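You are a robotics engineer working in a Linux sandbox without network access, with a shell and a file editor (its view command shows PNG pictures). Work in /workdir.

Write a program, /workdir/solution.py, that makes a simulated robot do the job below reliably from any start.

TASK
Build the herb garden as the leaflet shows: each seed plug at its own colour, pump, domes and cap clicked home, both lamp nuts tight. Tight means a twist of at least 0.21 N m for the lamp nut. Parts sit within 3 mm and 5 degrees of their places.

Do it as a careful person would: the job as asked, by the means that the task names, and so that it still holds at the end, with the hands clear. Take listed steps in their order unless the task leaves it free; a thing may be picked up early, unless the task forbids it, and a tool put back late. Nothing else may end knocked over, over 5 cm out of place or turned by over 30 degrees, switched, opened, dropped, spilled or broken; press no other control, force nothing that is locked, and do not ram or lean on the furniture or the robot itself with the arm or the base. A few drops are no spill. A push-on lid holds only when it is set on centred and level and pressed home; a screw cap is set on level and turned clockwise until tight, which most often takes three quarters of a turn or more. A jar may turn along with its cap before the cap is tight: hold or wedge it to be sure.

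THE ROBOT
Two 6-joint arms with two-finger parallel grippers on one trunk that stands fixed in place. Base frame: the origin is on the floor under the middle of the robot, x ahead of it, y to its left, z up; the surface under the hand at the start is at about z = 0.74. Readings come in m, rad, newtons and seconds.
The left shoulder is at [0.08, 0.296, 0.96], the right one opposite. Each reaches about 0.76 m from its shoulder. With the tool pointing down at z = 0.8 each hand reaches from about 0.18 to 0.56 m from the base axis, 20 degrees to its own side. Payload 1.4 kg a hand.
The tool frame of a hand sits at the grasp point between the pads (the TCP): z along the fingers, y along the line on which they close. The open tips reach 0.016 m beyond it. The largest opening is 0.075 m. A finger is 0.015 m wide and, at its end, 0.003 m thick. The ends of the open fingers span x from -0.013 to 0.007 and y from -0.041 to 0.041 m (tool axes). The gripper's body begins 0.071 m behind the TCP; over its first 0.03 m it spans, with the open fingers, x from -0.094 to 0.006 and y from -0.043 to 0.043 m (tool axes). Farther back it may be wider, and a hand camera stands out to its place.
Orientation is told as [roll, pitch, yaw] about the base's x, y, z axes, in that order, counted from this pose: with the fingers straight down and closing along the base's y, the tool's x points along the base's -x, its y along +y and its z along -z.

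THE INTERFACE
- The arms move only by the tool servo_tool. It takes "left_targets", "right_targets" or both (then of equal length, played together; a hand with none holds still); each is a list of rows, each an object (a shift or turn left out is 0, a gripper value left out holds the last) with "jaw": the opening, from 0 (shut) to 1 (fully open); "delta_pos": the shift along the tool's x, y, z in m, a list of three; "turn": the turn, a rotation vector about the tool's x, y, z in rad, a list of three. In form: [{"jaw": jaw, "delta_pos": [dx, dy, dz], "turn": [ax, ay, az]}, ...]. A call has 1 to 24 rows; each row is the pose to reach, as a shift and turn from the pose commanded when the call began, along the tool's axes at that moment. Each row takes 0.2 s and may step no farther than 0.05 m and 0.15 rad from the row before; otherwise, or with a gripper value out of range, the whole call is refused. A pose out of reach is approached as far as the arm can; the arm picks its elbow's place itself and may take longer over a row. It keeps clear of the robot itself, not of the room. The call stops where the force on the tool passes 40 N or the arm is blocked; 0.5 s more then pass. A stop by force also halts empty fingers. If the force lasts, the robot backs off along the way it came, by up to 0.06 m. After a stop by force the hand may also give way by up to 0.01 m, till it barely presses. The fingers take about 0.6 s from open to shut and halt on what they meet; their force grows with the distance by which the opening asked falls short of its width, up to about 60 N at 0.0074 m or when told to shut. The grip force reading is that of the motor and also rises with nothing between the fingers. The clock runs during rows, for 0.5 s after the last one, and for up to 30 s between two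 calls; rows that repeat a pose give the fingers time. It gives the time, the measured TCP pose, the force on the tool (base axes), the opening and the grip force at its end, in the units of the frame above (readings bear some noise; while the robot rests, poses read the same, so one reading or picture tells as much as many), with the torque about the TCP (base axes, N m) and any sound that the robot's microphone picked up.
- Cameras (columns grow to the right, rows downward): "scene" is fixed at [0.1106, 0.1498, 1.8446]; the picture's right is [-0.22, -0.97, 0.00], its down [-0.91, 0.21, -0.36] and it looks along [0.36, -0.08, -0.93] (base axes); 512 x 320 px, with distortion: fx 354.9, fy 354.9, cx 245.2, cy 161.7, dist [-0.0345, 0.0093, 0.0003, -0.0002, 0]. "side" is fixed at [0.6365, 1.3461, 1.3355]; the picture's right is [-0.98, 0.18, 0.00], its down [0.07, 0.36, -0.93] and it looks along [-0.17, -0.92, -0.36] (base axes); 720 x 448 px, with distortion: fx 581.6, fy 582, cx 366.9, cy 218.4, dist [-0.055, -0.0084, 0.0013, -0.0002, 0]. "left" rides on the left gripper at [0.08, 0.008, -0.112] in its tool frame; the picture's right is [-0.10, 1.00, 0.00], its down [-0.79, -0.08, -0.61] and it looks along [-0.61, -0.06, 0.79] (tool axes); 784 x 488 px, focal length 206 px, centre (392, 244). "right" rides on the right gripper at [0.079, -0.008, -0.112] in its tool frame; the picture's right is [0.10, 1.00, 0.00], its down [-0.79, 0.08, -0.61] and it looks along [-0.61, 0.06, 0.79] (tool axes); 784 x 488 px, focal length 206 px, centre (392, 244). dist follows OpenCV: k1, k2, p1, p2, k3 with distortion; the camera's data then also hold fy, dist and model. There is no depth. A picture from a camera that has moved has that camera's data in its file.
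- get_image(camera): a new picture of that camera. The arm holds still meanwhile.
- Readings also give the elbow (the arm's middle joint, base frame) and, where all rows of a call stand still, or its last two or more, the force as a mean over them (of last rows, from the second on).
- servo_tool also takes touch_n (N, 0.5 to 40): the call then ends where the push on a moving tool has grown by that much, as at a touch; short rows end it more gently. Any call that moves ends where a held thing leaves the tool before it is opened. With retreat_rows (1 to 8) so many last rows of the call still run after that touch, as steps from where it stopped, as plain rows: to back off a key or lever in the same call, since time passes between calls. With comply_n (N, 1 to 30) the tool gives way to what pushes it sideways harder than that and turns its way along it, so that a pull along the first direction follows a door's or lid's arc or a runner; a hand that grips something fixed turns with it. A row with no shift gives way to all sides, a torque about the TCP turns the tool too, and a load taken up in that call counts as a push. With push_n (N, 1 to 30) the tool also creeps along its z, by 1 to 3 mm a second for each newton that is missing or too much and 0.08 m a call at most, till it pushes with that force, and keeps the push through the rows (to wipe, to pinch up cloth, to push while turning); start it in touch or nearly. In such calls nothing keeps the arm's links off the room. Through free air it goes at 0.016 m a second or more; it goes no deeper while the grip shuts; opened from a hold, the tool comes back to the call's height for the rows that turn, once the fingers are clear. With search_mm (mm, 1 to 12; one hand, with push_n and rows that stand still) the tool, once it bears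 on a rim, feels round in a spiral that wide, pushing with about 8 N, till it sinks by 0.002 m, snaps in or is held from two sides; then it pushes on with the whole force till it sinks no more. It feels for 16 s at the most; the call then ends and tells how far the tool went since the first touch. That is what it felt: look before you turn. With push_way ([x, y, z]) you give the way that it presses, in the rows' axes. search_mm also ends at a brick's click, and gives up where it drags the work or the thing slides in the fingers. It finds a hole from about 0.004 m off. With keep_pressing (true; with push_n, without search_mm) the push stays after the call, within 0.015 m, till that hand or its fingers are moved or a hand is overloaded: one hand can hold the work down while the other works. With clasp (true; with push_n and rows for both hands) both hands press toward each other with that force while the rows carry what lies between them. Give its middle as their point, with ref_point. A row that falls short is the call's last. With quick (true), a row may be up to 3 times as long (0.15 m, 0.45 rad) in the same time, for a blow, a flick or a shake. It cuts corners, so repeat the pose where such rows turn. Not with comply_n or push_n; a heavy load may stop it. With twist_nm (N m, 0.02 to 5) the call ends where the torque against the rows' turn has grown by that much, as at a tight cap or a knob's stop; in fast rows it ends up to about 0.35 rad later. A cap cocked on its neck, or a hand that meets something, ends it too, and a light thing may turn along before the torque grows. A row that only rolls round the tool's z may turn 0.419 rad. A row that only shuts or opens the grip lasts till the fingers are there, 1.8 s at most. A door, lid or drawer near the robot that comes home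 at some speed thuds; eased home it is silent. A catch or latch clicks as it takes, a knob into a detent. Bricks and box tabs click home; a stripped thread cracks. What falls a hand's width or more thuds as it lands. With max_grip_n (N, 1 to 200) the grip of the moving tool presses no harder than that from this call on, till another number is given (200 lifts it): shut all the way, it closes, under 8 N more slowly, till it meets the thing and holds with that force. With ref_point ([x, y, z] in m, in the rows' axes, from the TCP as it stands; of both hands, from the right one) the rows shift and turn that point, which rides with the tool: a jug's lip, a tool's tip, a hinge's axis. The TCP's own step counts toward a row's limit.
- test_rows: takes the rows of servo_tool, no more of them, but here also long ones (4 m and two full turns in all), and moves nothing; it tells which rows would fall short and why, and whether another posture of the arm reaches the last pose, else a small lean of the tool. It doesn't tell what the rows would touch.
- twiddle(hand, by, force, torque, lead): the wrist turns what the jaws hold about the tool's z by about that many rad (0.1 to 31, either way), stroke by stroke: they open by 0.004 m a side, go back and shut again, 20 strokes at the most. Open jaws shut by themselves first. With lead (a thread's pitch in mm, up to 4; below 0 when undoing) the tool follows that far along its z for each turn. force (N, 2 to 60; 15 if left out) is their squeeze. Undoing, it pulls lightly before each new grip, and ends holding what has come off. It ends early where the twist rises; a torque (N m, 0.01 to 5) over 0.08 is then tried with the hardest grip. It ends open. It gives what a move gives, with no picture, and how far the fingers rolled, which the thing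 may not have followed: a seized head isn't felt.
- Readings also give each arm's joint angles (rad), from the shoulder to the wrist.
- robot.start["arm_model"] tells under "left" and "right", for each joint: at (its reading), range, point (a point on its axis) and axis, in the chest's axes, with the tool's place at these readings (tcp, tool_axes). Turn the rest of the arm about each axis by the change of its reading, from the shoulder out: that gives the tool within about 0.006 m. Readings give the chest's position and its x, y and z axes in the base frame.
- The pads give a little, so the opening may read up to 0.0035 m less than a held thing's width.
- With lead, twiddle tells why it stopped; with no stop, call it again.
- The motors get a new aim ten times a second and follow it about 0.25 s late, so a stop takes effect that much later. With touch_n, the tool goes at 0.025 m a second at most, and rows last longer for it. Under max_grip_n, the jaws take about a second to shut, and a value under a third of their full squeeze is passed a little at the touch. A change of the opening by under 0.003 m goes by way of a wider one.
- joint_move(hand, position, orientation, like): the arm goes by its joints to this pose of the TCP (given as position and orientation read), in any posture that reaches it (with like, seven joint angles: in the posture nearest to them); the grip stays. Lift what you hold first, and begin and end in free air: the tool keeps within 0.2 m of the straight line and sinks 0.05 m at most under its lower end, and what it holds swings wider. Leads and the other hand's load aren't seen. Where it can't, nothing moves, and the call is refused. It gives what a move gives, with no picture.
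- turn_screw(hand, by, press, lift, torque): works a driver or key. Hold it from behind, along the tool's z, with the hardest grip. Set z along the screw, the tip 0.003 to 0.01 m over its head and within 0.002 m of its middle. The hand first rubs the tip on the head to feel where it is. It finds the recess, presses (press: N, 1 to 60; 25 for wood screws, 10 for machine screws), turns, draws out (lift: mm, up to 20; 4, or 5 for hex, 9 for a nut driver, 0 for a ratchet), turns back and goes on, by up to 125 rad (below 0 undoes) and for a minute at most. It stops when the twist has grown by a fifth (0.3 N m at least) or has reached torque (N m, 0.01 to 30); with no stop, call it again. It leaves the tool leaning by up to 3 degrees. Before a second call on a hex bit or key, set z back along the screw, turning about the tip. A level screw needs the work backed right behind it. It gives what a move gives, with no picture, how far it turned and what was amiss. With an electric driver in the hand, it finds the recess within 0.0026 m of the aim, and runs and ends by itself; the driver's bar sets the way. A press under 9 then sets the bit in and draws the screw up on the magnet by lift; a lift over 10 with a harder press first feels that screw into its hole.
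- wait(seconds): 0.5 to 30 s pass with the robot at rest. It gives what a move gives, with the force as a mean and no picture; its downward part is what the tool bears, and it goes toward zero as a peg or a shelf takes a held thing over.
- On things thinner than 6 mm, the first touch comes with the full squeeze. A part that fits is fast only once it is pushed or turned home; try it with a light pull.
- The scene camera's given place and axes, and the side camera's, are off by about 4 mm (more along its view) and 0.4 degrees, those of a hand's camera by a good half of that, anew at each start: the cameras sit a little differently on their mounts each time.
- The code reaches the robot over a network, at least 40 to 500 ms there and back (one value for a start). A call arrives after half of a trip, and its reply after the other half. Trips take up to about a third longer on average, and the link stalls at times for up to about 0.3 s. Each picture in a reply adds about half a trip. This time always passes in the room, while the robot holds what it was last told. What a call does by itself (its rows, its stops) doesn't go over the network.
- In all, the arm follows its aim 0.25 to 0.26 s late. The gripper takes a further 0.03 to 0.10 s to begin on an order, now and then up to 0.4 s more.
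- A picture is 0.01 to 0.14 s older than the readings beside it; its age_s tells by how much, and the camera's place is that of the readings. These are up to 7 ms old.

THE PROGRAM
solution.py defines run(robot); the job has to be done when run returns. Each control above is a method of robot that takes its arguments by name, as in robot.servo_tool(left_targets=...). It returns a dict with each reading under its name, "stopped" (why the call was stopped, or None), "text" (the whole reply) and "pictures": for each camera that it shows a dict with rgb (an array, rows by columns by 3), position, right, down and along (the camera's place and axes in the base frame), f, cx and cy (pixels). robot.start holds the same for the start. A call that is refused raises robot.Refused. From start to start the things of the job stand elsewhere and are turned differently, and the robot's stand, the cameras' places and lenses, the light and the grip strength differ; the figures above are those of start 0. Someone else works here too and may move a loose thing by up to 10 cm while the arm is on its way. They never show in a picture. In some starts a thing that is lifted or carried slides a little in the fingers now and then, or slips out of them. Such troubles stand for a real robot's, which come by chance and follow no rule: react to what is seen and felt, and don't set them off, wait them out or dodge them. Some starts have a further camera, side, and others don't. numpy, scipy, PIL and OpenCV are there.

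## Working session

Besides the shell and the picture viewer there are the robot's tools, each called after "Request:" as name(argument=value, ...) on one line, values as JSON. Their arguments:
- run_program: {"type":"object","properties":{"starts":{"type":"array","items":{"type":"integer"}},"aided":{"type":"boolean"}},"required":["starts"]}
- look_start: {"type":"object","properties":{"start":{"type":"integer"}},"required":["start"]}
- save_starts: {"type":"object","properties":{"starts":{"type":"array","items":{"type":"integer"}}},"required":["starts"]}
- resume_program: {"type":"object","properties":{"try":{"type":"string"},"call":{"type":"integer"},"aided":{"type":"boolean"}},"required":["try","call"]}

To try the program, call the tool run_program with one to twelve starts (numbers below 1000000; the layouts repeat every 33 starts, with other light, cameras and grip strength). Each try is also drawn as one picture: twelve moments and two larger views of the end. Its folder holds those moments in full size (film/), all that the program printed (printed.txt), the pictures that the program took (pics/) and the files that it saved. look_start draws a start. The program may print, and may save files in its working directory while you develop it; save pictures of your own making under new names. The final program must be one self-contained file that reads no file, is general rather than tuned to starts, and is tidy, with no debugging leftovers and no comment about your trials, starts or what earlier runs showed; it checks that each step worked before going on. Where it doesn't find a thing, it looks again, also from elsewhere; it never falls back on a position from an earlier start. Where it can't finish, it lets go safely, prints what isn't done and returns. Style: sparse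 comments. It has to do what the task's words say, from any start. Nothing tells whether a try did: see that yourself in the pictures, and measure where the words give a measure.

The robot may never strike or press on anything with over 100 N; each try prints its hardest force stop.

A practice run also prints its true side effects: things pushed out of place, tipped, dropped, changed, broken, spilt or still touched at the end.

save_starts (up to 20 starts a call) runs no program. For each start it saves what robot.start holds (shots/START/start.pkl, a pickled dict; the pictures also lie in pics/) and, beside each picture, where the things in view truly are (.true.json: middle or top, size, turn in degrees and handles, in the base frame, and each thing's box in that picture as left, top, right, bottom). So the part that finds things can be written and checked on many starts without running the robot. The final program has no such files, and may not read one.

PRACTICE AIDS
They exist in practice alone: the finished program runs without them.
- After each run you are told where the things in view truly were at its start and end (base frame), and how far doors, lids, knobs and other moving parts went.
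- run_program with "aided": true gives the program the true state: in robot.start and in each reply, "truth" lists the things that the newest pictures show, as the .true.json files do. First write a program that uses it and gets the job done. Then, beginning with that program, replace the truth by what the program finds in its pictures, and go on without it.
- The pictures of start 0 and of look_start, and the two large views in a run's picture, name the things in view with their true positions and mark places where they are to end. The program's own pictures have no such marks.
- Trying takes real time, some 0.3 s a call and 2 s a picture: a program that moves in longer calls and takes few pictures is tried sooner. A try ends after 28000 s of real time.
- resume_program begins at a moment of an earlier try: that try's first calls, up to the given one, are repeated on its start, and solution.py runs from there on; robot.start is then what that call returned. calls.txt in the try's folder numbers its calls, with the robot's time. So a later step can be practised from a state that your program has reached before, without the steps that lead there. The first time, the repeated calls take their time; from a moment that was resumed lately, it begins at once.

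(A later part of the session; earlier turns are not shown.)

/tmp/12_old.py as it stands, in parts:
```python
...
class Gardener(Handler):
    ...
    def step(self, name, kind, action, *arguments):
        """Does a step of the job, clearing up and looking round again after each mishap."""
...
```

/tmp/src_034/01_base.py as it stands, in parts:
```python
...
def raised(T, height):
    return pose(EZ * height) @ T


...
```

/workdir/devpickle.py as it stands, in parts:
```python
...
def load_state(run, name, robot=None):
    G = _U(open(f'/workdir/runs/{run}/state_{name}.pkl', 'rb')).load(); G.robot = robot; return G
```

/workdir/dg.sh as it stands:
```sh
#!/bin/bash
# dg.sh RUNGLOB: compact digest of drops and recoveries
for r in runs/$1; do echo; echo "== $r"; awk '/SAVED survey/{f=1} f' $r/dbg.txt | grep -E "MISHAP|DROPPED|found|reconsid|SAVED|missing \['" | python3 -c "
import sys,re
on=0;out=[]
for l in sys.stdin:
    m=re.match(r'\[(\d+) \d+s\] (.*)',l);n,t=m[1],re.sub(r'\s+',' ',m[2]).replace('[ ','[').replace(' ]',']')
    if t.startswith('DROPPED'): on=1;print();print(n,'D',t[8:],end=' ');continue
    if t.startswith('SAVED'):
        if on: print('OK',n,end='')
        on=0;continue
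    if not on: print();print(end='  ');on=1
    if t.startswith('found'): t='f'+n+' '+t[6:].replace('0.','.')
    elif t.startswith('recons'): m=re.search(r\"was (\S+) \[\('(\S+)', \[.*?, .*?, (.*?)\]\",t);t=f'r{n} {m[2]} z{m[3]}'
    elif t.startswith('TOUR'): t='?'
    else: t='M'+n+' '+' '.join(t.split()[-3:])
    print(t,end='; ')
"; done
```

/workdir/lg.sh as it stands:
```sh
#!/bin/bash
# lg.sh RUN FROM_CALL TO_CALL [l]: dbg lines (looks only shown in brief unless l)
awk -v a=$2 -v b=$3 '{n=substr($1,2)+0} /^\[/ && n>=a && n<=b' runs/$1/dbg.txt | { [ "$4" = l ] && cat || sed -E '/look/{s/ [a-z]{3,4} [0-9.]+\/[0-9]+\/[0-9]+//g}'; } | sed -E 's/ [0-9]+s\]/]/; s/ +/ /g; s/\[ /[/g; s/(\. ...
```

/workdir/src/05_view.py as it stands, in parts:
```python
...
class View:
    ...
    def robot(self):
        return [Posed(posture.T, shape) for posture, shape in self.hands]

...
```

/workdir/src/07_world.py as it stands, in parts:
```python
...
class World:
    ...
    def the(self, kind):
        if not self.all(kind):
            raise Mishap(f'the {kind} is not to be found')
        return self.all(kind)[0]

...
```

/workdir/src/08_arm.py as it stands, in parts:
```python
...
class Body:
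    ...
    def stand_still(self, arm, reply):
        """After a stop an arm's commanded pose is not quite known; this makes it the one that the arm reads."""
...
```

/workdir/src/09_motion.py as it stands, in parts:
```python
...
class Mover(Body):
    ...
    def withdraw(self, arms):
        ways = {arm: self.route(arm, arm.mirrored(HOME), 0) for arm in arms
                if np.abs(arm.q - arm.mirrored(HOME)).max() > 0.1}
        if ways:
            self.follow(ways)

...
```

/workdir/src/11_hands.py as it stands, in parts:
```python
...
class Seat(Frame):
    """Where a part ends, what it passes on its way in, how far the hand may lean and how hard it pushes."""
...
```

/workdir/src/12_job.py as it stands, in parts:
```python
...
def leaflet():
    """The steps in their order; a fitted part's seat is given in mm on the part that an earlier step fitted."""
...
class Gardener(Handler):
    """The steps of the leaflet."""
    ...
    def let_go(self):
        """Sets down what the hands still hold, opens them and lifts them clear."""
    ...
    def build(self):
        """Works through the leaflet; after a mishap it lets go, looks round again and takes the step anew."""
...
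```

View /workdir/v/b.png

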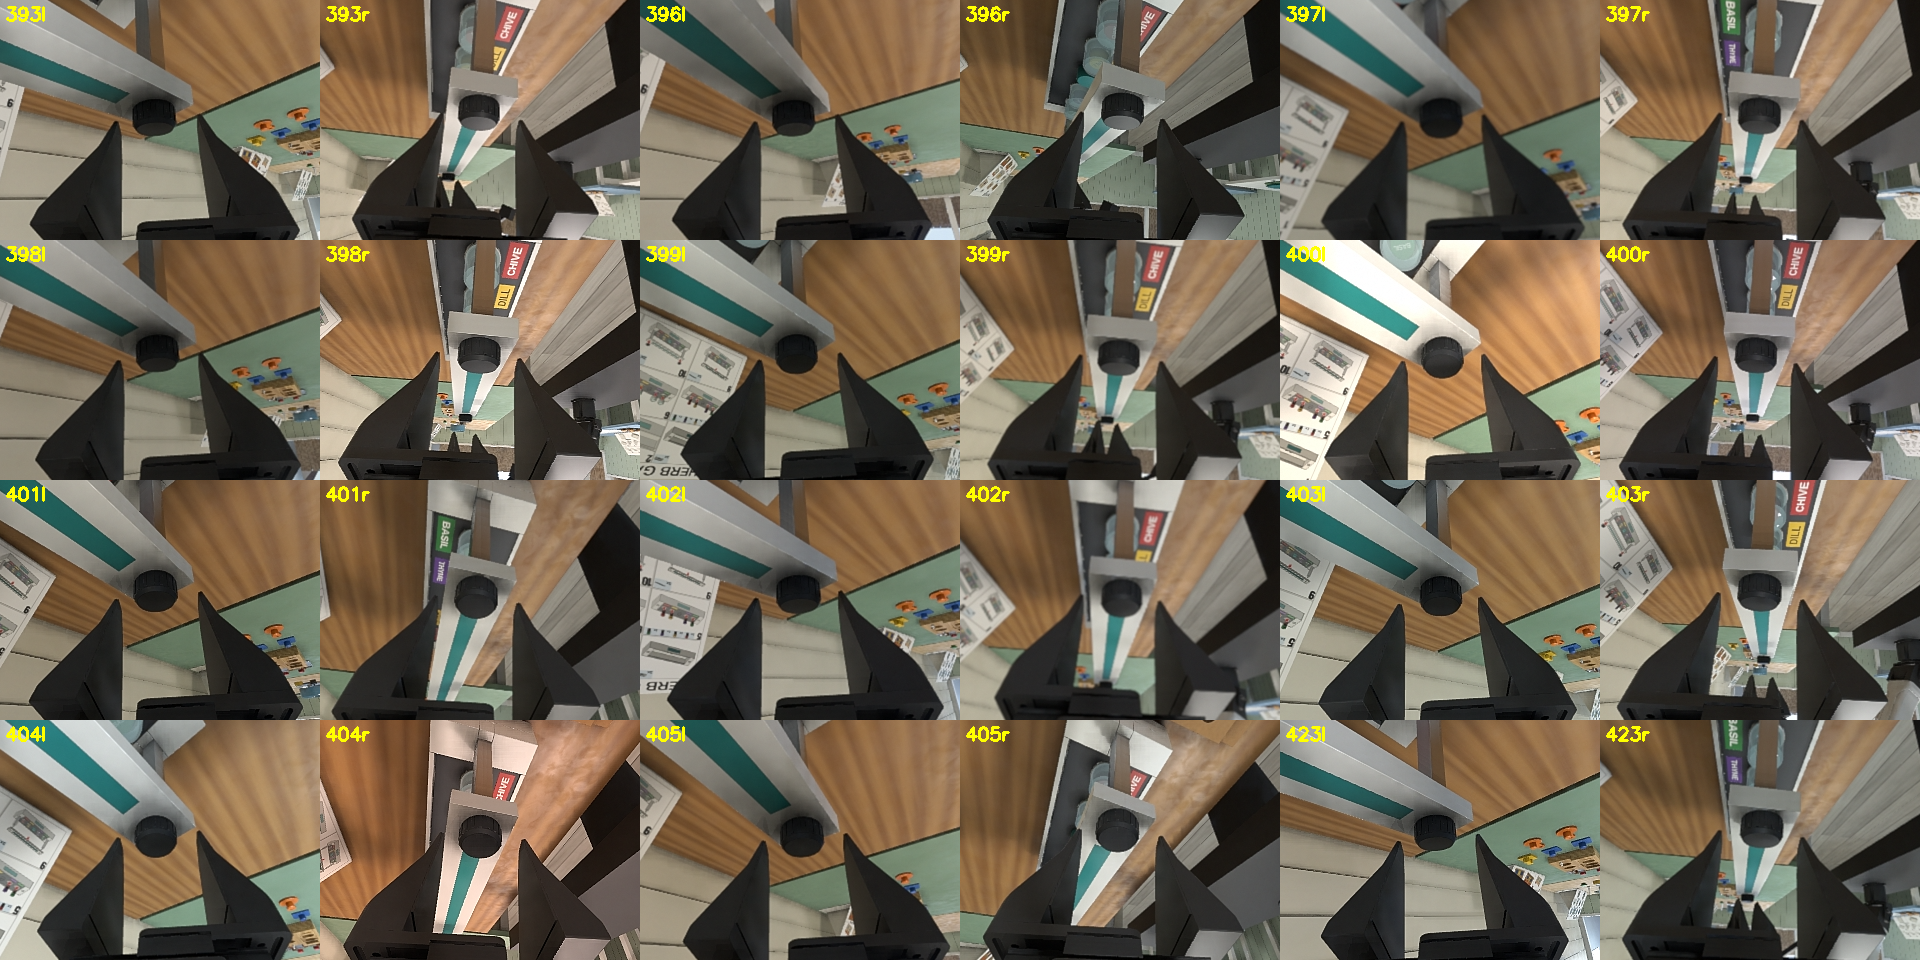

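```bash
cd /workdir && cat dev.py | head -120; cat build.py; ls runs/049_start393 | head -30; ./dg.sh "049_start393" | cut -c1-900
```

```text
# ---- development harness
import pickle, time, sys, traceback
np.set_printoptions(precision=3, suppress=True, linewidth=170)
class Recorder:
    def __init__(s, robot):
        s._r = robot; s.start = robot.start; s.Refused = robot.Refused; s._f = open('log.pkl', 'wb'); s.n = 0; s.t = 0
        s._put('start', {}, robot.start)
    def _put(s, name, kw, r):
        r = dict(r); r['pictures'] = {k: {a: b for a, b in v.items() if a != 'rgb'} for k, v in (r.get('pictures') or {}).items()}
        s.t = r.get('time_s', s.t)
        pickle.dump((name, kw, r), s._f); s._f.flush()
    def __getattr__(s, name):
        f = getattr(s._r, name)
        def call(**kw):
            if s.t > _CAP: raise RuntimeError('sim time cap')
            r = f(**kw); s.n += 1; s._put(name, kw, r); return r
        return call
_REC = None
_CAP = 2600
_DBG = None
def dbg(*a):
    global _DBG
    if _DBG is None: _DBG = open('dbg.txt', 'w')
    print('[%d %.0fs]' % (_REC.n, _REC.t) if _REC else '', *a, file=_DBG, flush=True)
def dbg2(*a): pass
def dbg_reply(r):
    extra = [l for l in r['text'].splitlines() if not l.startswith(('time_s', 'left_', 'right_', 'chest', 'left joints', 'right joints', 'stops so far'))]
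    if extra: dbg('    >>', ' | '.join(extra)[:300])
def dbg_route(slack, n):
    if slack < 0 or n > 25: dbg("tight route", slack, n)
def dbg_trim(arm, step): pass
_MARKS = []
def dbg_mark(mark, match): _MARKS.append((mark, match))
def dbg_view(G, view, things, matches):
    marks, matches = [m[0] for m in _MARKS[-4:]], [m[1] for m in _MARKS[-4:]] + matches; _MARKS.clear()
    dbg('    look', view.arm.side[0], *['%s %.2f/%d/%d' % (t.kind.upper() if t in things else t.kind[:4], m.support, m.amount, m.surprise) for t, m in zip(marks + list(things), matches)])
    pickle.dump((_REC.n, view.arm.side, view.T, view.posture.T, view.arm.width, view.arm.balance, [(t.kind, t.T, t in things) for t in G.world.things]), _VIEWS); _VIEWS.flush()
def dbg_tour(G, views): dbg('TOUR missing', [k for k in KINDS if G.world.missing(k)])
def dbg_save(G, name):
    robot, G.robot = G.robot, None
    open(f'state_{name}.pkl', 'wb').write(dumps(G)); G.robot = robot; dbg('SAVED', name)
_run = globals().get('run')
def run(robot):
    global _REC, _VIEWS
    _VIEWS = open('views.pkl', 'wb')
    _REC = Recorder(robot)
    try: (globals().get('main') or _run)(_REC)
    except Exception: dbg(traceback.format_exc()); print(traceback.format_exc()[-150:])
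    dbg('cpu', time.process_time())
"""build.py [experiment.py | final]: concatenates src into solution.py"""
import glob, sys, re
def source(): return '\n\n'.join(open(f).read() for f in sorted(glob.glob('/workdir/src/[0-9]*.py')))
if __name__ == '__main__':
    s = source(); a = sys.argv[1:]
    if a == ['final']: s = ''.join(l for l in s.splitlines(True) if not re.match(r'\s*dbg\w*\(', l))
    else: s += open('/workdir/dev.py').read() + open('/workdir/devpickle.py').read() + ''.join(open(f).read() for f in a)
    compile(s, 'solution.py', 'exec'); open('/workdir/solution.py', 'w').write(s); print(s.count('\n'), 'lines')
calls.txt
dbg.txt
film
film.png
log.pkl
pics
printed.txt
solution.py
state_cleared.pkl
state_survey.pkl
state_tank within reach.pkl
views.pkl

== runs/049_start393

  M134 with its place; M137 it should be; f164 pump [.451 .227 .743] .42 1; r172 0.24 z1.0; M172 to be found; f196 pump [.469 .23 .742] .38 3; r204 0.32 z0.1; M206 it was seen; f230 pump [.451 .242 .758] .33 95; r238 0.24 z-0.0; M238 to be found; f262 pump [.47 .23 .742] .35 4; r270 0.29 z0.1; M278 on the pump; f302 pump [.421 .014 .764] .26 89; r309 0.60 z-0.1; M309 where it is; f333 pump [.465 .246 .756] .26 85; r340 0.32 z1.0; M346 on the pump; f370 pump [.447 .273 .742] .32 7; r377 0.33 z1.0; M379 it was seen; f403 pump [.448 .262 .742] .28 9; r410 0.24 z1.0; M410 to be found; 
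  File "<string>", line 5, in <module>
    m=re.match(r'\[(\d+) \d+s\] (.*)',l);n,t=m[1],re.sub(r'\s+',' ',m[2]).replace('[ ','[').replace(' ]',']')
                                             ~^^^
TypeError: 'NoneType' object is not subscriptable
```

```bash
cd /workdir && cat devpickle.py; grep -l "load_state" exp/*.py | xargs grep -l "def main" | tail -5; ./lg.sh 049_start393 118 142 | cut -c1-170; sed -n 132,142p runs/049_start393/calls.txt
```

```text
Belief.__getstate__ = lambda s: dict(s.__dict__, blocks=dict(s.blocks))
Belief.__setstate__ = lambda s, d: s.__dict__.update(d, blocks=weakref.WeakValueDictionary(d['blocks']))
import io
class _P(pickle.Pickler):
    def persistent_id(s, o):
        if isinstance(o, type) and globals().get(o.__name__) is o and o.__module__ in (__name__, 'builtins') : return ('c', o.__name__)
        if isinstance(o, Shape):
            for k, v in SHAPES.items():
                if v is o: return ('s', k)
class _U(pickle.Unpickler):
    def persistent_load(s, p): return globals().get(p[1], Gardener) if p[0] == 'c' else SHAPES[p[1]]
def dumps(o): f = io.BytesIO(); _P(f).dump(o); return f.getvalue()
def load_state(run, name, robot=None):
    G = _U(open(f'/workdir/runs/{run}/state_{name}.pkl', 'rb')).load(); G.robot = robot; return G
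exp/n1.py
exp/n2.py
[118] line up [-3.82 -2.27 ] turn 0.23 tilt [0.90 -1.18] height 0.8
[119] line up [-3.56 -2.59] turn 0.14 tilt [0.81 -1.27] height 0.9
[120] line up [-3.82 -2.23] turn 0.20 tilt [0.88 -1.32] height 1.6
[121] line up [-3.60 -2.52] turn 0.16 tilt [0.89 -1.33] height 1.6
[122] line up [-3.91 -2.48] turn 0.19 tilt [0.92 -1.37 ] height 1.8
[123] line up [-3.78 -2.6 ] turn 0.17 tilt [0.92 -1.36] height 1.9
[124] line up [-3.88 -2.50] turn 0.18 tilt [0.92 -1.37] height 1.9
[125] line up [-3.96 -2.67] turn 0.18 tilt [1.00 -1.46] height 2.3
[126] line up [1.93 -0.97] turn 0.11 tilt [0.75 -0.08] height 1.4
[127] line up [2.19 -0.17] turn 0.13 tilt [0.61 -0.09] height 2.3
[128] line up [-1.63 -0.78] turn 0.19 tilt [0.59 -0.92] height 1.0
[129] line up [-1.51 -0.44] turn 0.19 tilt [0.54 -0.93] height 1.5
[130] line up [-1.51 -0.44] turn 0.19 tilt [0.55 -0.94] height 1.5
[131] line up [-1.47 -0.51] turn 0.18 tilt [0.56 -0.94] height 1.6
[132] look r TANK 0.74/120/3 PUMP 0.73/59/0
[132] line up seen [-1.58 -1.07 ] turn 0.24 tilt [0.82 -0.73] height 1.5
[133] line up [-1.92 -0.48] turn 0.31 tilt [0.83 -0.77] height 1.9
[134] MISHAP in hand a part cannot be lined up with its place
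[137] look r PUMP 0.20/48/15
[137] MISHAP pump the pump is not where it should be
[138] >> stopped in row 1 (right hand): the held thing left the tool; the commanded pose is now the measured one
[139] resynced left None
[140] resynced right None
132 223.1 s get_image
133 224.7 s servo_tool
134 226.2 s servo_tool
135 227.0 s servo_tool
136 229.1 s servo_tool
137 229.2 s get_image
138 230.1 s servo_tool
139 231.0 s joint_move
140 231.8 s joint_move
141 232.8 s servo_tool
142 234.7 s servo_tool
```

```bash
cd /workdir && cat exp/n2.py | head -30; cat src/09_motion.py
```

```text
def main(robot):
    G = load_state('029_start204', 'nut 2', robot); G.clicked = False
    for a in G.arms: G.stand_still(a, robot.start)
    nut = G.done['nut 1']; nut.local = raised(nut.local, -5.5 * MM)
    G.tighten(G.done['nut 1'], G.done['nut 2']); G.withdraw(G.arms)
# ---------------------------------------------------------------- moving and looking

HOME = (0.45, 0.0, 1.35, 1.45, 0, 0)
SURVEY = [(0.0, 0.12, 1.27, 1.48, 0.0, 0.0), (0.68, 0.47, 1.07, 1.46, -0.28, -0.9), (0.4, 0.7, 0.72, 1.36, -0.12, -0.9),
          (-0.15, 0.7, 0.72, 1.36, -0.22, 0.41), (-0.71, 0.72, 0.73, 1.21, 0.25, -0.4),
          (-0.61, 0.41, 1.23, 1.4, 0.1, 0.9), (0.06, 0.16, 1.54, 1.06, 0.0, 0.0)]
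VARIANTS = [(0, 0, 0, 0, 0, 0), (0.12, -0.1, 0.12, -0.1, 0, 0.4), (0.22, 0.04, -0.06, -0.15, 0, -0.4)]
ROOMY = 0.03


def clearance(balls, things, floor=TABLE):
    """The least gap between each set of balls and the things or the table."""
    points, radii = balls[..., :3].reshape(-1, 3), balls[..., 3].ravel()
    bottoms = points[:, 2] - radii
    gaps = np.minimum(bottoms - floor, ROOMY)
    for thing in things:
        T, shape = thing.T, thing.shape
        corners = carry(T, shape.corners)
        low, high = corners.min(0), corners.max(0)
        near = np.flatnonzero(bottoms < high[2] + ROOMY)
        for k in (1, 0):
            near = near[np.abs(points[near, k] - (low[k] + high[k]) / 2) < (high[k] - low[k]) / 2 + radii[near] + ROOMY]
        if len(near):
            gaps[near] = np.minimum(gaps[near], shape.distance(carry(inv(T), points[near])) - radii[near])
    return gaps.reshape(balls.shape[:-1]).min(-1)


def arm_balls(arm, q, width):
    T, points, _ = linkage(q + arm.model.offset.value)
    balls = hand_balls(round(width, 3))
    centres = np.vstack([carry(T, balls[:, :3]), np.linspace(points[3], points[2], 7)])
    return np.c_[carry(arm.model.base.T, centres), np.r_[balls[:, 3], 0.05, [0.04] * 6]]


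def shape_balls(T, shape):
    return np.c_[carry(T, shape.points), np.zeros(len(shape.points))]


class Mover(Body):
    """Moves the arms clear of the things and keeps track of these."""

    world = None

    def tour(self, variant=0):
        """Pictures from all over the table; each variant looks from somewhere else."""
        views, twist = [], np.array(VARIANTS[variant])
        low_posts = sum(post.T[2, 3] < TABLE + 0.015 for post in self.world.all('post')) if self.world else 2
        height = 0.07 * (low_posts < 2)
        for stops in zip(SURVEY, SURVEY[:1] + SURVEY[-2:0:-1] + SURVEY[-1:]):
            goals = {arm: lifted(arm.mirrored(q + twist), height) for arm, q in zip(self.arms, stops)}
            self.follow({arm: sweep(arm.q, q) for arm, q in goals.items()})
            views.extend(self.picture(arm) for arm in self.arms)
        return views

    def survey(self):
        """Calibrates the arms and finds the things."""
        views = self.tour()
        for arm in self.arms:
            own = [view for view in views if view.arm is arm]
            balance_colours(own)
            calibrate_mount(own)
        spots = calibrate(self.belief, views)
        self.world = World(self.belief, views)
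        self.world.survey(views, spots)
        if any(map(self.world.missing, KINDS)):
            self.world.survey(views + self.tour(1), spots)

    def resurvey(self, *wanted):
        """Finds out what has moved, and looks from elsewhere too while a wanted thing is missing."""
        self.withdraw(self.arms)
        views = []
        for variant in range(len(VARIANTS)):
            del views[:-2 * len(SURVEY)]
            views += self.tour(variant)
            self.world.review(views)
            dbg_tour(self, views)
            if not any(map(self.world.missing, wanted)):
                break

    def obstacles(self, *without):
        return [thing for thing in self.world.things if thing not in without] if self.world else []

    def gaps(self, arm, way, width):
        balls = np.array([arm_balls(arm, q, width) for q in way])
        if arm.held:
            load = [shape_balls(arm.predict(q) @ arm.held.local, arm.held.shape) for q in way]
            balls = np.concatenate([balls, load], axis=1)
        travel = np.r_[0, np.cumsum(norm(np.diff(balls[..., :3], axis=0), axis=2).mean(1))]
        trunk = [min(5 * arm.trunk_gap(q) + 0.02, ROOMY) for q in way]
        return np.minimum(clearance(balls, self.obstacles(arm.held)), trunk), travel

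    def route(self, arm, goal, width):
        """The lowest way to a posture that keeps clear of everything."""
        def escapes(q):
            for inward, rise in itertools.product((0, 0.05, 0.1), (0, 0.04, 0.09, 0.15, 0.22)):
                corners = [lifted(q, 0.01, inward)] * (inward > 0) + [lifted(q, rise, inward)] * (rise > 0)
                yield rise + 8 * inward, [q] + corners

        tried, detours = [], itertools.product(escapes(arm.q), escapes(goal))
        for (_, out), (_, back) in sorted(detours, key=lambda pair: pair[0][0] + pair[1][0]):
            way = sweep(*out, *back[::-1])
            fine = [arm.q] + [q for a, b in zip([arm.q] + way, way) for q in ((a + b) / 2, b)]
            gaps, travel = self.gaps(arm, fine, max(width, arm.width))
            needed = np.minimum(gaps[0] + 0.15 * travel, gaps[-1] + 0.15 * (travel[-1] - travel)) - MM
            tried.append(((gaps - np.minimum(needed, 0.025)).min(), gaps.min() - min(gaps[0], gaps[-1], 0.008), way))
            slack, _, way = max(tried, key=lambda entry: entry[0])
            if slack >= -0.004 * (len(tried) // 25):
                dbg_route(slack, len(tried))
                return way
            if len(tried) == 74:
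                break
        slack, loss, way = max(tried, key=lambda entry: entry[0] + entry[1])
        dbg_route(slack, 99)
        if loss < -4 * MM:
            raise Mishap('there is no free way for the arm')
        return way

    def follow(self, ways, width=None, **options):
        aims = {arm: arm.lead(way) for arm, way in ways.items()}
        rest = max(settling([arm.q] + way) for arm, way in ways.items())
        if not self.play({arm: way + way[-1:] * rest for arm, way in aims.items()}, width, **options):
            raise Mishap('a move was stopped')

    def withdraw(self, arms):
        ways = {arm: self.route(arm, arm.mirrored(HOME), 0) for arm in arms
                if np.abs(arm.q - arm.mirrored(HOME)).max() > 0.1}
        if ways:
            self.follow(ways)

    def go(self, goals, width=None):
        """Moves arms to postures; an arm with no goal gets out of the way first."""
        self.withdraw([arm for arm in self.arms if arm not in goals])
        self.follow({arm: self.route(arm, q, width or 0) for arm, q in goals.items()}, width)

    def glide(self, goals, step=0.012, **options):
        """Moves hands straight to poses."""
        self.follow({arm: arm.line(T, step) for arm, T in goals.items()}, **options)

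    def rise(self, arms, height):
        """Lifts hands straight up, or as nearly so as they can."""
        ways = {}
        for arm in arms:
            try:
                ways[arm] = arm.line(raised(arm.T, height))
            except Mishap:
                ways[arm] = [lifted(arm.q, share * height) for share in (0.25, 0.5, 0.75, 1)]
        self.follow(ways)

    def jaws(self, arms, width):
        """Sets the opening of grippers on slack arms."""
        self.play({arm: [arm.q] * 2 for arm in arms}, width)

    def shut(self, arms, force):
        """Closes grippers on slack arms till they squeeze; the lighter the squeeze, the longer that takes."""
        ways = {arm: [arm.q] * (2 + int(100 / force)) for arm in arms}
        for _ in range(4):
            self.play(ways, 0, max_grip_n=force)
            if min(arm.squeeze for arm in arms) > 0.5 * force:
                break

    def trim(self, goals, points, turning):
        """Takes out small level errors at a point of each hand with the wrist, which sticks least."""
        rows, ways = {}, {}
        for arm, T in goals.items():
            now, point, count = arm.T, carry(inv(arm.T), points[arm]), 2 + turning
            miss = np.r_[(carry(T, point) - carry(now, point))[:2], rotvec(T[:3, :3] @ now[:3, :3].T)[2]]
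            step = np.zeros(6)
            step[3:3 + count] = np.linalg.solve(levers(arm.posture.angles, point)[[0, 1, 5][:count], 3:3 + count],
                                                miss[:count])
            way = ways[arm] = np.sign(step) * (np.abs(step) > 0.0015)
            slack, friction = arm.q + np.clip(arm.aim - arm.q, -0.002, 0.002) * (way == 0), arm.friction(arm.q, way)
            run_up, aim = slack - friction - 0.012 * way, slack + step + friction
            rows[arm] = [run_up, run_up, aim - 0.01 * way, aim, aim]
            dbg_trim(arm, step)
        if not self.play(rows):
            raise Mishap('a move was stopped')
        for arm, way in ways.items():
            arm.learn(way)

    def glance(self, arm, *without):
        """Takes a picture and corrects the belief by the nearest things in it."""
        view, world = self.picture(arm), self.world
        eye = view.T[:3, 3]
        marks = [t for t in self.obstacles(*without) if t.kind != 'leaflet' and view.shows(t.T, t.shape)]
        for mark in sorted(marks, key=lambda t: norm(t.middle - eye) - t.shape.radius)[:4]:
            match = world.observe(view, mark)
            dbg_mark(mark, match)
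            world.changed |= mark.kind in SMALL and not mark.parent and match.amount > 30 and 0 < match.support < 0.3
        return view

    def look(self, arm, *things):
        """Tells how well each thing shows in a new picture."""
        view = self.glance(arm, *things)
        matches = [self.world.track(view, thing) for thing in things]
        dbg_view(self, view, things, matches)
        return matches
```

```bash
cd /workdir && sed -n 1,110p src/08_arm.py; sed -n 130,402p src/07_world.py
```

```text
# ---------------------------------------------------------------- arms

class Mishap(Exception):
    """A step did not go as it should."""


class Surprise(Mishap):
    """A closer look calls for another plan; nothing has been touched."""


class Arm:
    """One arm: what it was told, what it reads and where its hand truly is."""

    FRICTION = np.array([8.5, 8, 6.5, 7.5, 13, 13]) / 1000
    STIFFNESS = np.array([80, 80, 80, 10, 10, 10])

    def __init__(self, robot, belief, side):
        self.side, self.sign = side, SIDES[side]
        self.model = ArmModel(belief, side)
        self.posture = self.held = None
        self.shut, self.adrift, self.troubles = False, False, []
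        self.balance = np.ones(3, np.float32)
        self.drag = np.array([self.FRICTION, self.FRICTION])
        self.aim = self.command = self.angles(robot.start)
        self.read(robot.start)
        picture = robot.get_image(camera=side)['pictures'][side]
        lens = pose(picture['position'], rot(rotvec(np.c_[picture['right'], picture['down'], picture['along']])))
        self.camera = Frame(belief, inv(shoulder(side) @ forward(self.aim)) @ lens, doubt((1.6, 2, 3), 0.22), self)

    def mirrored(self, q):
        """The left arm's joint angles, turned into this arm's."""
        return np.array(q) * (self.sign, 1, 1, 1, self.sign, self.sign)

    def angles(self, reply):
        """The joint readings, made finer by the tool's position, which is told with more digits."""
        q = reply[self.side + '_joint angles']
        q = self.mirrored([-q[0], q[1], q[3], q[4], q[5] - np.pi / 2, q[6]])
        miss = reply[self.side + '_position'] - (shoulder(self.side) @ forward(q))[:3, 3]
        return q + 0.3 * np.linalg.pinv(levers(q)[:3]) @ miss

    def told(self, q):
        self.command, self.aim = q, q - self.bearing(q)

    def read(self, reply):
        q = self.angles(reply)
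        self.width, self.squeeze = reply[self.side + '_width'], reply[self.side + '_gripper_force']
        self.twist = reply[self.side + '_wrist_torque'][2]
        if not self.posture or (q != self.posture.q).any():
            drive = np.clip((self.aim - q) / (0.5 * self.friction(q, 1)), -1, 1)
            drive[4] = np.clip(drive[4] - self.model.weight(q)[4] / 0.06, -1, 1)
            self.posture = Posture(self.model, q, drive, self.posture)
            self.q = q - self.model.backlash.value * drive

    @property
    def T(self):
        return self.posture.T

    @property
    def laden(self):
        """Whether the part that it took is still between the fingers."""
        return self.held and self.width > 4 * MM

    def jacobian(self):
        return self.posture.jacobian()

    def levers(self, point):
        return levers(self.posture.angles, carry(inv(self.T), point))

    def predict(self, q):
        return self.model.base.T @ forward(q + self.model.error(q) + self.posture.value)

    def trunk_gap(self, q):
        """How far the hand is from the space that the robot keeps clear round its trunk."""
        T, balls = shoulder(self.side) @ forward(q), hand_balls(0.06)
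        x, y, z = carry(T, balls[:, :3]).T
        gaps = np.maximum(np.minimum(np.maximum(x - 0.175, z - 0.865), x - 0.115), np.abs(y) - 0.475)
        return (gaps - balls[:, 3] - 0.01 * (balls[:, 3] > 0)).min()

    def reach(self, T, margin=0.07):
        """Rough joint angles for a pose of the hand, or None."""
        true = inverse(inv(self.model.base.T) @ T)
        q = None if true is None else true - self.model.offset.value
        if joint_margin(q) >= margin and (T[0, 3] > 0.38 or self.trunk_gap(q) > 0.1 * margin - 0.005):
            return q
        return None

    def solve(self, T):
        q = self.reach(T, 0)
        if q is None:
            raise Mishap('a pose is out of reach')
        true = q + self.model.offset.value - self.posture.value
        for _ in range(4):
            q = true - self.model.error(q)
        return q

    def line(self, T, step=0.012, turn=0.08):
        """Joint angles along the straight way to a pose."""
        start = self.T
        twist = difference(start, T)
        count = int(max(norm(twist[:3]) / step, norm(twist[3:]) / turn)) + 1
        return [self.solve(start @ small(twist * (k + 1) / count)) for k in range(count)]

    def friction(self, q, way):
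        """How far each joint stays behind its aim when it goes one way or the other."""
        return way * (np.where(way > 0, *self.drag) + 0.1 * np.abs(self.model.weight(q)) / self.STIFFNESS)

    def learn(self, way):
        """Corrects the friction by where the joints stopped."""
        excess = np.clip(way * (self.aim - self.q - self.friction(self.q, way)), -0.012, 0.012)
        self.drag = np.clip(self.drag + 0.3 * excess * [way > 0, way < 0], 0, 0.04)


class Thing(Frame):
    def __init__(self, belief, kind, T, sigma, parent=None):
        super().__init__(belief, T, sigma, parent)
        self.kind, self.shape = kind, SHAPES[kind]

    @property
    def middle(self):
        return carry(self.T, self.shape.centre)

    def denied(self, match, least=SEEN):
        """Whether a view that ought to show it does not."""
        return match.amount > 10 + 1000 * self.shape.radius ** 2 and match.support < least


class World:
    """The things on the table, as far as they are known."""

    def __init__(self, belief, views):
        self.belief = belief
        self.things, self.changed = [], False
        self.lost, self.fallen, self.misgivings, self.expected = {}, set(), [], None
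        slices = Slices(views, np.array([(0.1, -0.9), (1.1, 0.9)]), 5 * MM)
        wood = np.argwhere(cv2.medianBlur(slices.at(TABLE, WOOD), 5) > 0.6)[:, ::-1]
        self.bounds = slices.corner + slices.cell * np.percentile(wood, (0.3, 99.7), axis=0)
        slab = box(*(self.bounds[1] - self.bounds[0]) / MM, -30, -15)
        self.backdrop = Posed(pose((*self.bounds.mean(0), TABLE)), Shape(Solid(WOOD, slab)))

    def all(self, *kinds):
        return [thing for thing in self.things if thing.kind in kinds]

    def the(self, kind):
        if not self.all(kind):
            raise Mishap(f'the {kind} is not to be found')
        return self.all(kind)[0]

    def scene(self, *without):
        return [Posed(thing.T, thing.shape) for thing in self.things if thing not in without] + [self.backdrop]

    def missing(self, kind):
        return max(0, COUNTS.get(kind, 1) - len(self.all(kind)))

    def observe(self, view, thing, least=SEEN):
        match = observe(view, thing.T, thing.jacobian(), thing.shape, self.scene(thing), least)
        if match.surprise > SURPRISING:
            thing.loosen(0.7 * thing.shape.millimetre)
        return match

    def track(self, view, thing):
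        """Measures a thing in a view, and seeks it close by if it is not quite where it was."""
        gain = 0.07 if thing.kind == 'post' else 0.14
        match = self.observe(view, thing, 0.95 - gain)
        if match.support > 0.95 - gain:
            return match
        if thing.parent in self.things:
            self.track(view, thing.parent)
        elif thing.denied(match, 1):
            self.seek(view, thing, max(0.55, match.support + gain))
        return self.observe(view, thing)

    def seek(self, view, thing, least):
        """Shifts a thing, as it can have slid on the table or between the pads, to where a view shows it."""
        held, shape = isinstance(thing.parent, Arm), thing.shape
        others, axes, free = self.scene(thing), pose(thing.middle), 1
        if hanging := held and thing.kind == 'post':
            x, y, _ = thing.parent.T[:3, 1]
            axes, free = pose(thing.parent.T[:3, 3], rz(np.arctan2(-x, y))), np.array([0.6, 0.06, 1, 0.1, 1.3, 0.1])
        sigmas = [doubt(s, min(12, 0.1 * s / shape.radius)) for s in (2, 4)]
        sigmas += [doubt((1, 1, s), 1) if held else doubt((s, s, 0.5), (0.3, 0.3, min(20, 0.06 * s / shape.radius)))
                   for s in (3, 8)]
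        A = adjoint(inv(thing.T) @ axes) * free
        found = max((fit([view], thing.T, shape, A * sigma ** 2 @ A.T, others) for sigma in sigmas),
                    key=lambda found: found.support - (1 if held else 12) * abs((found.T - thing.T)[2, 3]))
        if found.support > least:
            dbg('    sought', thing.kind, '%.2f %.2f' % (least, found.support), difference(thing.T, found.T) / doubt(1, 1))
            step = difference(thing.T, found.T)
            thing.nudge(step)
            sigma = np.minimum(np.repeat(norm(step.reshape(2, 3), axis=1), 3), 3 * shape.millimetre)
            thing.loosen(sigma * free, axes if hanging else None)

    def add(self, kind, T, views):
        shape = SHAPES[kind]
        views = best_views(views, T, shape, self.scene(), 10 if shape.radius > 0.1 else 4)
        sigma = np.minimum(doubt(2, (1, 1, 4 * (kind in SYMMETRY))), 1.2 * shape.millimetre)
        base = views[0].arm.model.base
        thing = Thing(self.belief, kind, inv(base.T) @ T, sigma, base)
        thing.attach(None)
        for view in views:
            self.observe(view, thing)
        self.things.append(thing)
        return thing

    def covered(self, *without):
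        return [Posed(deck.T, SHAPES['under deck']) for deck in self.all('deck') if deck not in without]

    def floor_under(self, T, shape, *without):
        points, scene = carry(T, np.outer((0.7, 1, 1.3), shape.centre)), self.scene(*without) + self.covered(*without)
        return max(TABLE, *(point[2] - cast(scene, point, -EZ[None])[0][0] for point in points))

    def ground(self, thing, floor):
        """Takes in that a part rests on a level floor."""
        T = levelled(thing.kind, thing.T)
        T = raised(T, floor - carry(T, thing.shape.corners)[:, 2].min())
        for slack in (1, 8)[:1 + (thing.shape.radius > 0.1)]:
            thing.loosen(slack * thing.shape.millimetre * (0, 0, 0.5, 1, 1, 0))
            if thing.pin(T, doubt((FREE, FREE, 0.2), (0.05, 0.05, FREE)), pose(thing.middle)):
                break

    def judge(self, kind, T, views, askew=0.3):
        """Refines a candidate and tells how well it explains the views."""
        shape, others = SHAPES[kind], self.scene()
        views = best_views(views, T, shape, others, 5)
        A = adjoint(inv(T) @ pose(carry(T, shape.centre)))
        turn = (askew, askew, 0.3 / shape.radius * (kind in SYMMETRY or abs(T[2, 2]) < 0.99))
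        for shift, slides in ((9, (0, -0.025, 0.025)), (3, [0]))[int(shape.radius < 0.1):]:
            covariance = A * doubt((shift, shift, max(1, askew / 2) if self.things else 6), turn) ** 2 @ A.T
            match = max((fit(views, T @ pose(EX * slide), shape, covariance, others) for slide in slides),
                        key=lambda match: match.support)
            T = match.T
        alike = likeness(views, T, shape, others) * (kind not in HERBS or self.herb_at(views, T) == kind)
        dbg2('   ', kind, match.T[:3, 3], 'support %.2f alike %.2f amount %d' % (match.support, alike, match.amount))
        return match.support * alike * match.amount / (match.amount + 3 + 2500 * shape.radius ** 2), match.T

    def distinctness(self, views, T, shape):
        """Less than 1 where the views would look much the same without a part."""
        others = self.scene()
        views = best_views(views, T, shape, others, 5)
        evidence = likeness(views, T, shape, others) - likeness(views, T, shape, others, absent=True)
        dbg2('      evidence', evidence)
        return np.clip(0.4 + 2 * evidence, 0.4, 1)

    def has_room(self, T, shape):
        points = carry(T, shape.centre + 0.7 * (shape.points - shape.centre))
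        for thing in self.things + self.covered():
            local = carry(inv(thing.T), points)
            behind = (local[:, 0] > -0.015) & (np.abs(local[:, 1]) < thing.shape.high[1] + 0.01)
            if (behind if thing.shape is SHAPES['leaflet'] else thing.shape.distance(local) < 0).mean() > 0.15:
                return False
        return True

    def distrust(self, thing, factor):
        self.misgivings.append((thing.kind, thing.T, factor))

    def trust(self, kind, T):
        """Less than 1 where such a thing was believed to be, but did not prove to be so."""
        return np.prod([factor for other, P, factor in self.misgivings
                        if other == kind and norm((P - T)[:3, 3]) < 0.015 and abs(tilt_of(P) - tilt_of(T)) < 0.5])

    def detect(self, views, kinds, least=0.33, tipped=(), heights=(0,)):
        """Adds the missing things of these kinds that the views show at heights over the table."""
        screens = [Posed(t.T, t.shape) for t in self.all('tank', 'leaflet')]
        judged, table, fallen = [], self.bounds + [[-0.05], [0.03]], heights == FLOORS
        for kind, height in itertools.product(filter(self.missing, kinds), heights):
            shape, wanted = SHAPES[kind], self.missing(kind)
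            bounds = np.clip(self.lost[kind] + [[-BOUNCE], [BOUNCE]], *table) if fallen else table
            slices = Slices(views, bounds, (5 if shape.radius > 0.14 else 2.5) * MM, screens * (height == 0))
            for R in [np.eye(3)] + TIPPED.get(kind, []) * (kind in tipped):
                candidates = slices.candidates(kind, resting(kind, R), TABLE + height)
                free, sure = (entry for entry in candidates if self.has_room(entry[1], shape)), 0
                for contrast, T in itertools.islice(free, wanted + (4 if kind in SMALL and not fallen else 12)):
                    if shape.radius < 0.1:
                        T = raised(T, self.floor_under(T, shape) - TABLE - height)
                    score, T = self.judge(kind, T, views, 4 if fallen else 0.3)
                    score *= self.trust(kind, T) * {'rack': 3 * contrast, 'post': min(1, 2.5 * contrast)}.get(kind, 1)
                    if kind in ('pump', 'nut'):
                        score *= self.distinctness(views, T, shape)
                    dbg2('      score', score)
                    judged.append((score, T, kind, height))
                    sure += score > 0.52
                    if sure == wanted:
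                        break
        for score, T, kind, height in sorted(judged, key=lambda entry: -entry[0]):
            shape = SHAPES[kind]
            if score > least and self.missing(kind) and self.has_room(T, shape):
                if kind == 'tank':
                    T = T @ pose(R=rz(np.pi * (T[0, 1] < 0)))
                    T = T @ pose(R=rz(np.pi * (likeness(views, T, shape, [], shape.solids[-1:]) < 0.2)))
                thing = self.add(kind, T, views)
                self.ground(thing, TABLE + height if shape.radius > 0.1 else self.floor_under(thing.T, shape, thing))
                dbg('found', kind, T[:3, 3], '%.2f' % score, round(tilt_of(T) / DEG))

    def reconsider(self, thing, views):
        """Tries every way in which a part could lie against close views of it."""
        def merit(entry):
            score, T = entry
            sunk = floor - carry(T, thing.shape.corners)[:, 2].min()
            score += (0.03 if kind in self.fallen - {'nut'} else 0.1) * T[2, 2]
            if kind == 'dome':
                score += abs(T[2, 2]) * closedness(views, T)
            return score - 30 * max(0, sunk - 3 * MM) + 0.02 * (entry is judged[0])

        kind, middle = thing.kind, thing.middle
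        self.things.remove(thing)
        floor = self.floor_under(thing.T, thing.shape)
        if self.expected and self.expected.kind == kind and self.expected.bears(thing, 0.012, 20 * DEG):
            floor = self.expected.T[2, 3]
        starts = placements(kind, (*middle[:2], floor), rests(kind), 20)
        judged = [self.judge(kind, T, views, 4) for T in [thing.T] + starts]
        for _ in range(2):
            judged += [self.judge(kind, T, views, 10) for score, T in sorted(judged, key=merit)[-3:] if score < 0.55]
        body = thing.shape.solids[0].body.corners.mean(0) if kind in SYMMETRY else thing.shape.centre
        judged.append(self.judge(kind, max(judged, key=merit)[1] @ pose(body, rx(np.pi)) @ pose(-body), views, 4))
        score, T = max(judged, key=merit)
        dbg('reconsidered', kind, 'was %.2f' % judged[0][0], [('%.2f' % s, P[:3, 2].round(1).tolist()) for s, P in sorted(judged, key=merit)[:-7:-1]])
        if score > (0.5 if kind == 'post' else 0.28):
            self.add(kind, T, views)
        else:
            self.distrust(thing, 0.5)

    def herb_at(self, views, T):
        """The herb whose colour the head of a plug shows best."""
        return max(HERBS, key=lambda herb: likeness(views, T, SHAPES[herb], self.scene(), SHAPES[herb].solids[1:]))

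    def find_leaflet(self, views, spots):
        """The leaflet is the leaning plane that holds most of the spots high over the table."""
        shape = SHAPES['leaflet']
        spots = spots[(np.abs(spots - (0.85, 0, 0.9)) < (0.2, 0.45, 0.07)).all(1)]
        feet = [(spots @ rz(yaw)) - np.outer(spots[:, 2] - TABLE, EX * 150 / 260) for yaw in np.arange(-20, 21) * DEG]
        k = np.argmin([np.median(np.abs(f[:, 0] - np.median(f[:, 0]))) for f in feet])
        x = np.median(feet[k][:, 0])
        y = np.percentile(feet[k][np.abs(feet[k][:, 0] - x) < 0.01, 1], (1, 99)).mean()
        T = pose(R=rz((k - 20) * DEG)) @ pose((x, y, TABLE))
        match = max((fit(views, T @ pose(EY * y), shape, np.diag(doubt((4, 10, 0), (0, 0, 1)) ** 2), self.scene())
                     for y in (-0.04, -0.02, 0, 0.02, 0.04)), key=lambda match: match.support)
        dbg('leaflet', T[:3, 3], difference(T, match.T), match.support)
        self.things.append(Thing(self.belief, 'leaflet', match.T, 0))

    def survey(self, views, spots=None):
        for kind in ('deck', 'bar', 'tank'):
            self.detect(views, [kind])
        if self.missing('leaflet'):
            self.find_leaflet(views, spots)
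        self.detect(views, ['rack'])
        if self.missing('holder'):
            self.detect(views, ['stand'], 0.45)
        for stand in self.all('stand'):
            self.things.remove(stand)
            self.things.append(Thing(self.belief, 'holder', np.eye(4), 0, stand))
            self.things.extend(Thing(self.belief, 'post', pose(at), doubt(0.4, (0.5, 0.5, 2)), stand) for at in STORED)
        self.detect(views, SMALL, 0.42, self.lost)
        self.detect(views, SMALL, 0.42, {*self.lost, *HERBS})
        self.detect(views, ['post'], 0.5, self.lost)
        self.detect(views, ['deck'], 0.4, heights=[0.069])
        self.detect(views, [kind for kind in ('post', *SMALL) if kind in self.lost], 0.17, self.lost, FLOORS)
        self.detect(views, SMALL, 0.27, {*self.lost, *HERBS})

    def lose(self, thing):
        self.things, self.changed = [other for other in self.things if other is not thing], True
        self.lost[thing.kind] = thing.middle[:2]
        if thing.middle[2] > TABLE + 0.035:
            self.fallen.add(thing.kind)

    def review(self, views):
        """Checks that the things are still where they were, and seeks those that are not."""
        for thing in self.all('tank', 'deck', 'bar', 'post', *SMALL):
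            if thing.parent not in self.things:
                best = best_views(views, thing.T, thing.shape, self.scene(thing), 3)
                matches = [match for match in (self.track(view, thing) for view in best) if thing.denied(match, 1)]
                gone = matches and np.median([match.support for match in matches]) < SEEN
                doubtful = thing.shape.radius < 0.1 and self.trust(thing.kind, thing.T) < 1
                if (gone or doubtful) and not any(other.parent is thing for other in self.things):
                    dbg('gone', thing.kind)
                    self.lose(thing)
                elif thing.shape.radius > 0.1 and thing.T[2, 3] < TABLE + 0.01:
                    self.ground(thing, TABLE)
        if self.expected and self.missing(self.expected.kind):
            score, T = self.judge(self.expected.kind, self.expected.T, views)
            dbg('in its seat?', score)
            if score > 0.33:
                self.add(self.expected.kind, T, views)
        self.survey(views)
        self.changed = False
```

```bash
cd /workdir && grep -n "def stand_still" -A22 src/08_arm.py; cat > exp/n3.py <<'E'

def main(robot):
    G = load_state('049_start393', 'tank within reach', robot); G.clicked = False
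    for a in G.arms: G.stand_still(a, robot.start)
    pump = G.world.the('pump'); pump.local = raised(G.world.the('tank').T, 0.04)
    G.right.held = pump; G.right.shut = True
    G.world.expected = Seat(G.world.the('tank'), *list(leaflet())[1].arguments)
    G.let_go(); G.world.changed = True
    full = G.left_to_do
    Gardener.left_to_do = lambda s: [step for step in list(leaflet())[:3] if s.done.get(step.name) not in s.world.things]
    G.build(); G.withdraw(G.arms)
E
python build.py exp/n3.py
```

```text
191:    def stand_still(self, arm, reply):
192-        """After a stop an arm's commanded pose is not quite known; this makes it the one that the arm reads."""
193-        with contextlib.suppress(self.robot.Refused):
194-            rested = self.robot.joint_move(hand=arm.side, position=reply[arm.side + '_position'],
195-                                           orientation=reply[arm.side + '_orientation'],
196-                                           like=reply[arm.side + '_joint angles'])
197-            arm.told(arm.angles(reply))
198-            arm.read(rested)
199-            arm.adrift = bool(rested['stopped'])
200-            dbg('    resynced', arm.side, rested['stopped'])
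201-
202-    def other(self, arm):
203-        return self.left if arm is self.right else self.right
204-
205-    def picture(self, arm):
206-        return View(arm, self.other(arm), self.robot.get_image(camera=arm.side)['pictures'][arm.side])
2852 lines
```

Request:
resume_program(try="049_start393", call=140)

```text
start 393: the program ran to its end; ended at 577 s after 182 calls; force stops 0; side effects: none; picture: runs/051_start393/film.png
truly, at the start (base frame, m): garden tank middle [0.506, 0.0, 0.775], turned -91.0 degrees; pod deck middle [0.46, 0.259, 0.751], turned 2.0 degrees; pod basket middle [0.528, 0.511, 0.764], turned -69.0 degrees; basil seed plug middle [0.443, -0.234, 0.77], turned -28.0 degrees; pod basket middle [0.639, 0.051, 0.764], turned -50.0 degrees; thyme seed plug middle [0.495, -0.277, 0.776], turned -91.0 degrees; pod basket middle [0.341, 0.36, 0.764], turned 156.0 degrees; dill seed plug middle [0.555, -0.277, 0.776], turned -91.0 degrees; pod basket middle [0.633, 0.384, 0.764], turned -10.0 degrees; chive seed plug middle [0.265, -0.277, 0.77], turned -69.0 degrees; lamp bar middle [0.305, -0.002, 0.748], turned -88.0 degrees; lamp post middle [0.509, -0.461, 0.835], turned -75.0 degrees; lamp post middle [0.59, -0.439, 0.835], turned -75.0 degrees; water pump middle [0.377, 0.144, 0.758], turned -176.0 degrees; pod dome middle [0.4, -0.489, 0.758], turned 18.0 degrees; pod dome middle [0.316, -0.344, 0.758], turned 76.0 degrees
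truly, at the end (base frame, m): garden tank middle [0.44, 0.003, 0.775], turned -90.0 degrees; pod deck middle [0.439, 0.004, 0.813], turned -90.0 degrees; pod basket middle [0.528, 0.511, 0.764], turned -69.0 degrees; basil seed plug middle [0.443, -0.234, 0.77], turned -28.0 degrees; pod basket middle [0.639, 0.051, 0.764], turned -50.0 degrees; thyme seed plug middle [0.495, -0.277, 0.776], turned -91.0 degrees; pod basket middle [0.341, 0.36, 0.764], turned 156.0 degrees; dill seed plug middle [0.555, -0.277, 0.776], turned -91.0 degrees; pod basket middle [0.633, 0.384, 0.764], turned -10.0 degrees; chive seed plug middle [0.265, -0.277, 0.77], turned -69.0 degrees; lamp bar middle [0.305, -0.002, 0.748], turned -88.0 degrees; lamp post middle [0.509, -0.461, 0.835], turned -75.0 degrees; lamp post middle [0.59, -0.439, 0.835], turned -75.0 degrees; water pump middle [0.44, 0.003, 0.766], turned 91.0 degrees; pod dome middle [0.4, -0.489, 0.758], turned 18.0 degrees; pod dome middle [0.316, -0.344, 0.758], turned 76.0 degrees
```

```bash
cd /workdir && grep -E "MISHAP|found|stretch|pick|set down|gripped|pressed|SAVED|reconsidered|>>" runs/051_start393/dbg.txt | cut -c1-200
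```

```text
[27 268s] found pump [0.419 0.014 0.765] 0.30 89
[34 301s] reconsidered pump was 0.32 [('0.62', [-0.5, -0.9, -0.1]), ('0.59', [0.5, 0.9, 0.1]), ('0.57', [0.5, 0.9, 0.1]), ('0.57', [-0.5, -0.9, -0.1]), ('0.56', [-0.5, -0.9, -0.1]), ('0.55', [0.5, 0.9
[34 301s] stretch [0.003 0.01  0.012] [ 0.704  0.914  1.285  0.762 -0.097 -0.642]
[34 301s] pick pump right lean None cost 6.5 [0.42  0.016 0.769]
[38 312s] gripped pump [np.float64(-12.956384393371302)] spare 26
[39 313s] MISHAP pump the fingers did not close on the pump
[63 346s] found pump [0.431 0.002 0.763] 0.36 91
[70 380s] reconsidered pump was 0.41 [('0.60', [-0.2, -1.0, -0.0]), ('0.58', [-0.2, -1.0, -0.0]), ('0.58', [-0.2, -1.0, 0.0]), ('0.53', [0.2, 1.0, 0.0]), ('0.59', [-0.2, -1.0, 0.0]), ('0.57', [-0.2, -
[70 380s] stretch [0.001 0.01  0.017] [ 0.651  1.013  1.118  0.969  0.01  -0.846]
[70 380s] pick pump right lean None cost 3.8 [0.415 0.018 0.768]
[75 396s] gripped pump [np.float64(-0.7039634116726284)] spare 26
[76 398s]     >> stopped in row 7 (right hand): the held thing left the tool; the commanded pose is now the measured one
[78 400s] MISHAP pump a move was stopped
[110 451s] reconsidered pump was 0.24 [('0.57', [0.2, -1.0, -0.0]), ('0.56', [0.2, -1.0, -0.0]), ('0.54', [-0.2, 1.0, 0.0]), ('0.53', [-0.2, 1.0, 0.0]), ('0.53', [-0.2, 1.0, 0.0]), ('0.53', [-0.2, 1.0
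[110 451s] stretch [-0.003  0.009  0.017] [-0.637  1.062  1.014  1.01   0.123  0.853]
[110 451s] pick pump left lean None cost 1.8 [0.431 0.014 0.768]
[114 463s] gripped pump [np.float64(-0.7048786759256478)] spare 26
[116 465s] set down pump [ 0.318 -0.05   0.772]
[122 474s] pick pump left lean 57 cost 5.8 [ 0.318 -0.049  0.772]
[127 486s] gripped pump [-0.5000000000000073] spare 26
[129 487s] set down pump [ 0.306 -0.063  0.756]
[136 499s] pick pump left lean 10 cost 0.1 [ 0.305 -0.064  0.756]
[143 511s] gripped pump [-0.4000000000000045] spare 26
[161 539s]     >> heard: snap
[161 539s]   pressed 16 [-1.374 -0.13   1.561  0.03  -0.323  0.083] True
[163 542s] SAVED pump
[163 542s] pick deck left lean 10 cost 0.5 [0.461 0.256 0.74 ]
[168 550s] gripped deck [0.1999999999999988] spare 26
[181 572s] SAVED deck
```

```bash
cd /workdir && python build.py final && cmp solution.py bak/050/solution.py && md5sum solution.py && ls runs | grep -E "start(40[6-9]|41[0-9]|42[0-2])$"
```

```text
2721 lines
8af082a994f350fc7be0c6db3dc8353b  solution.py
```

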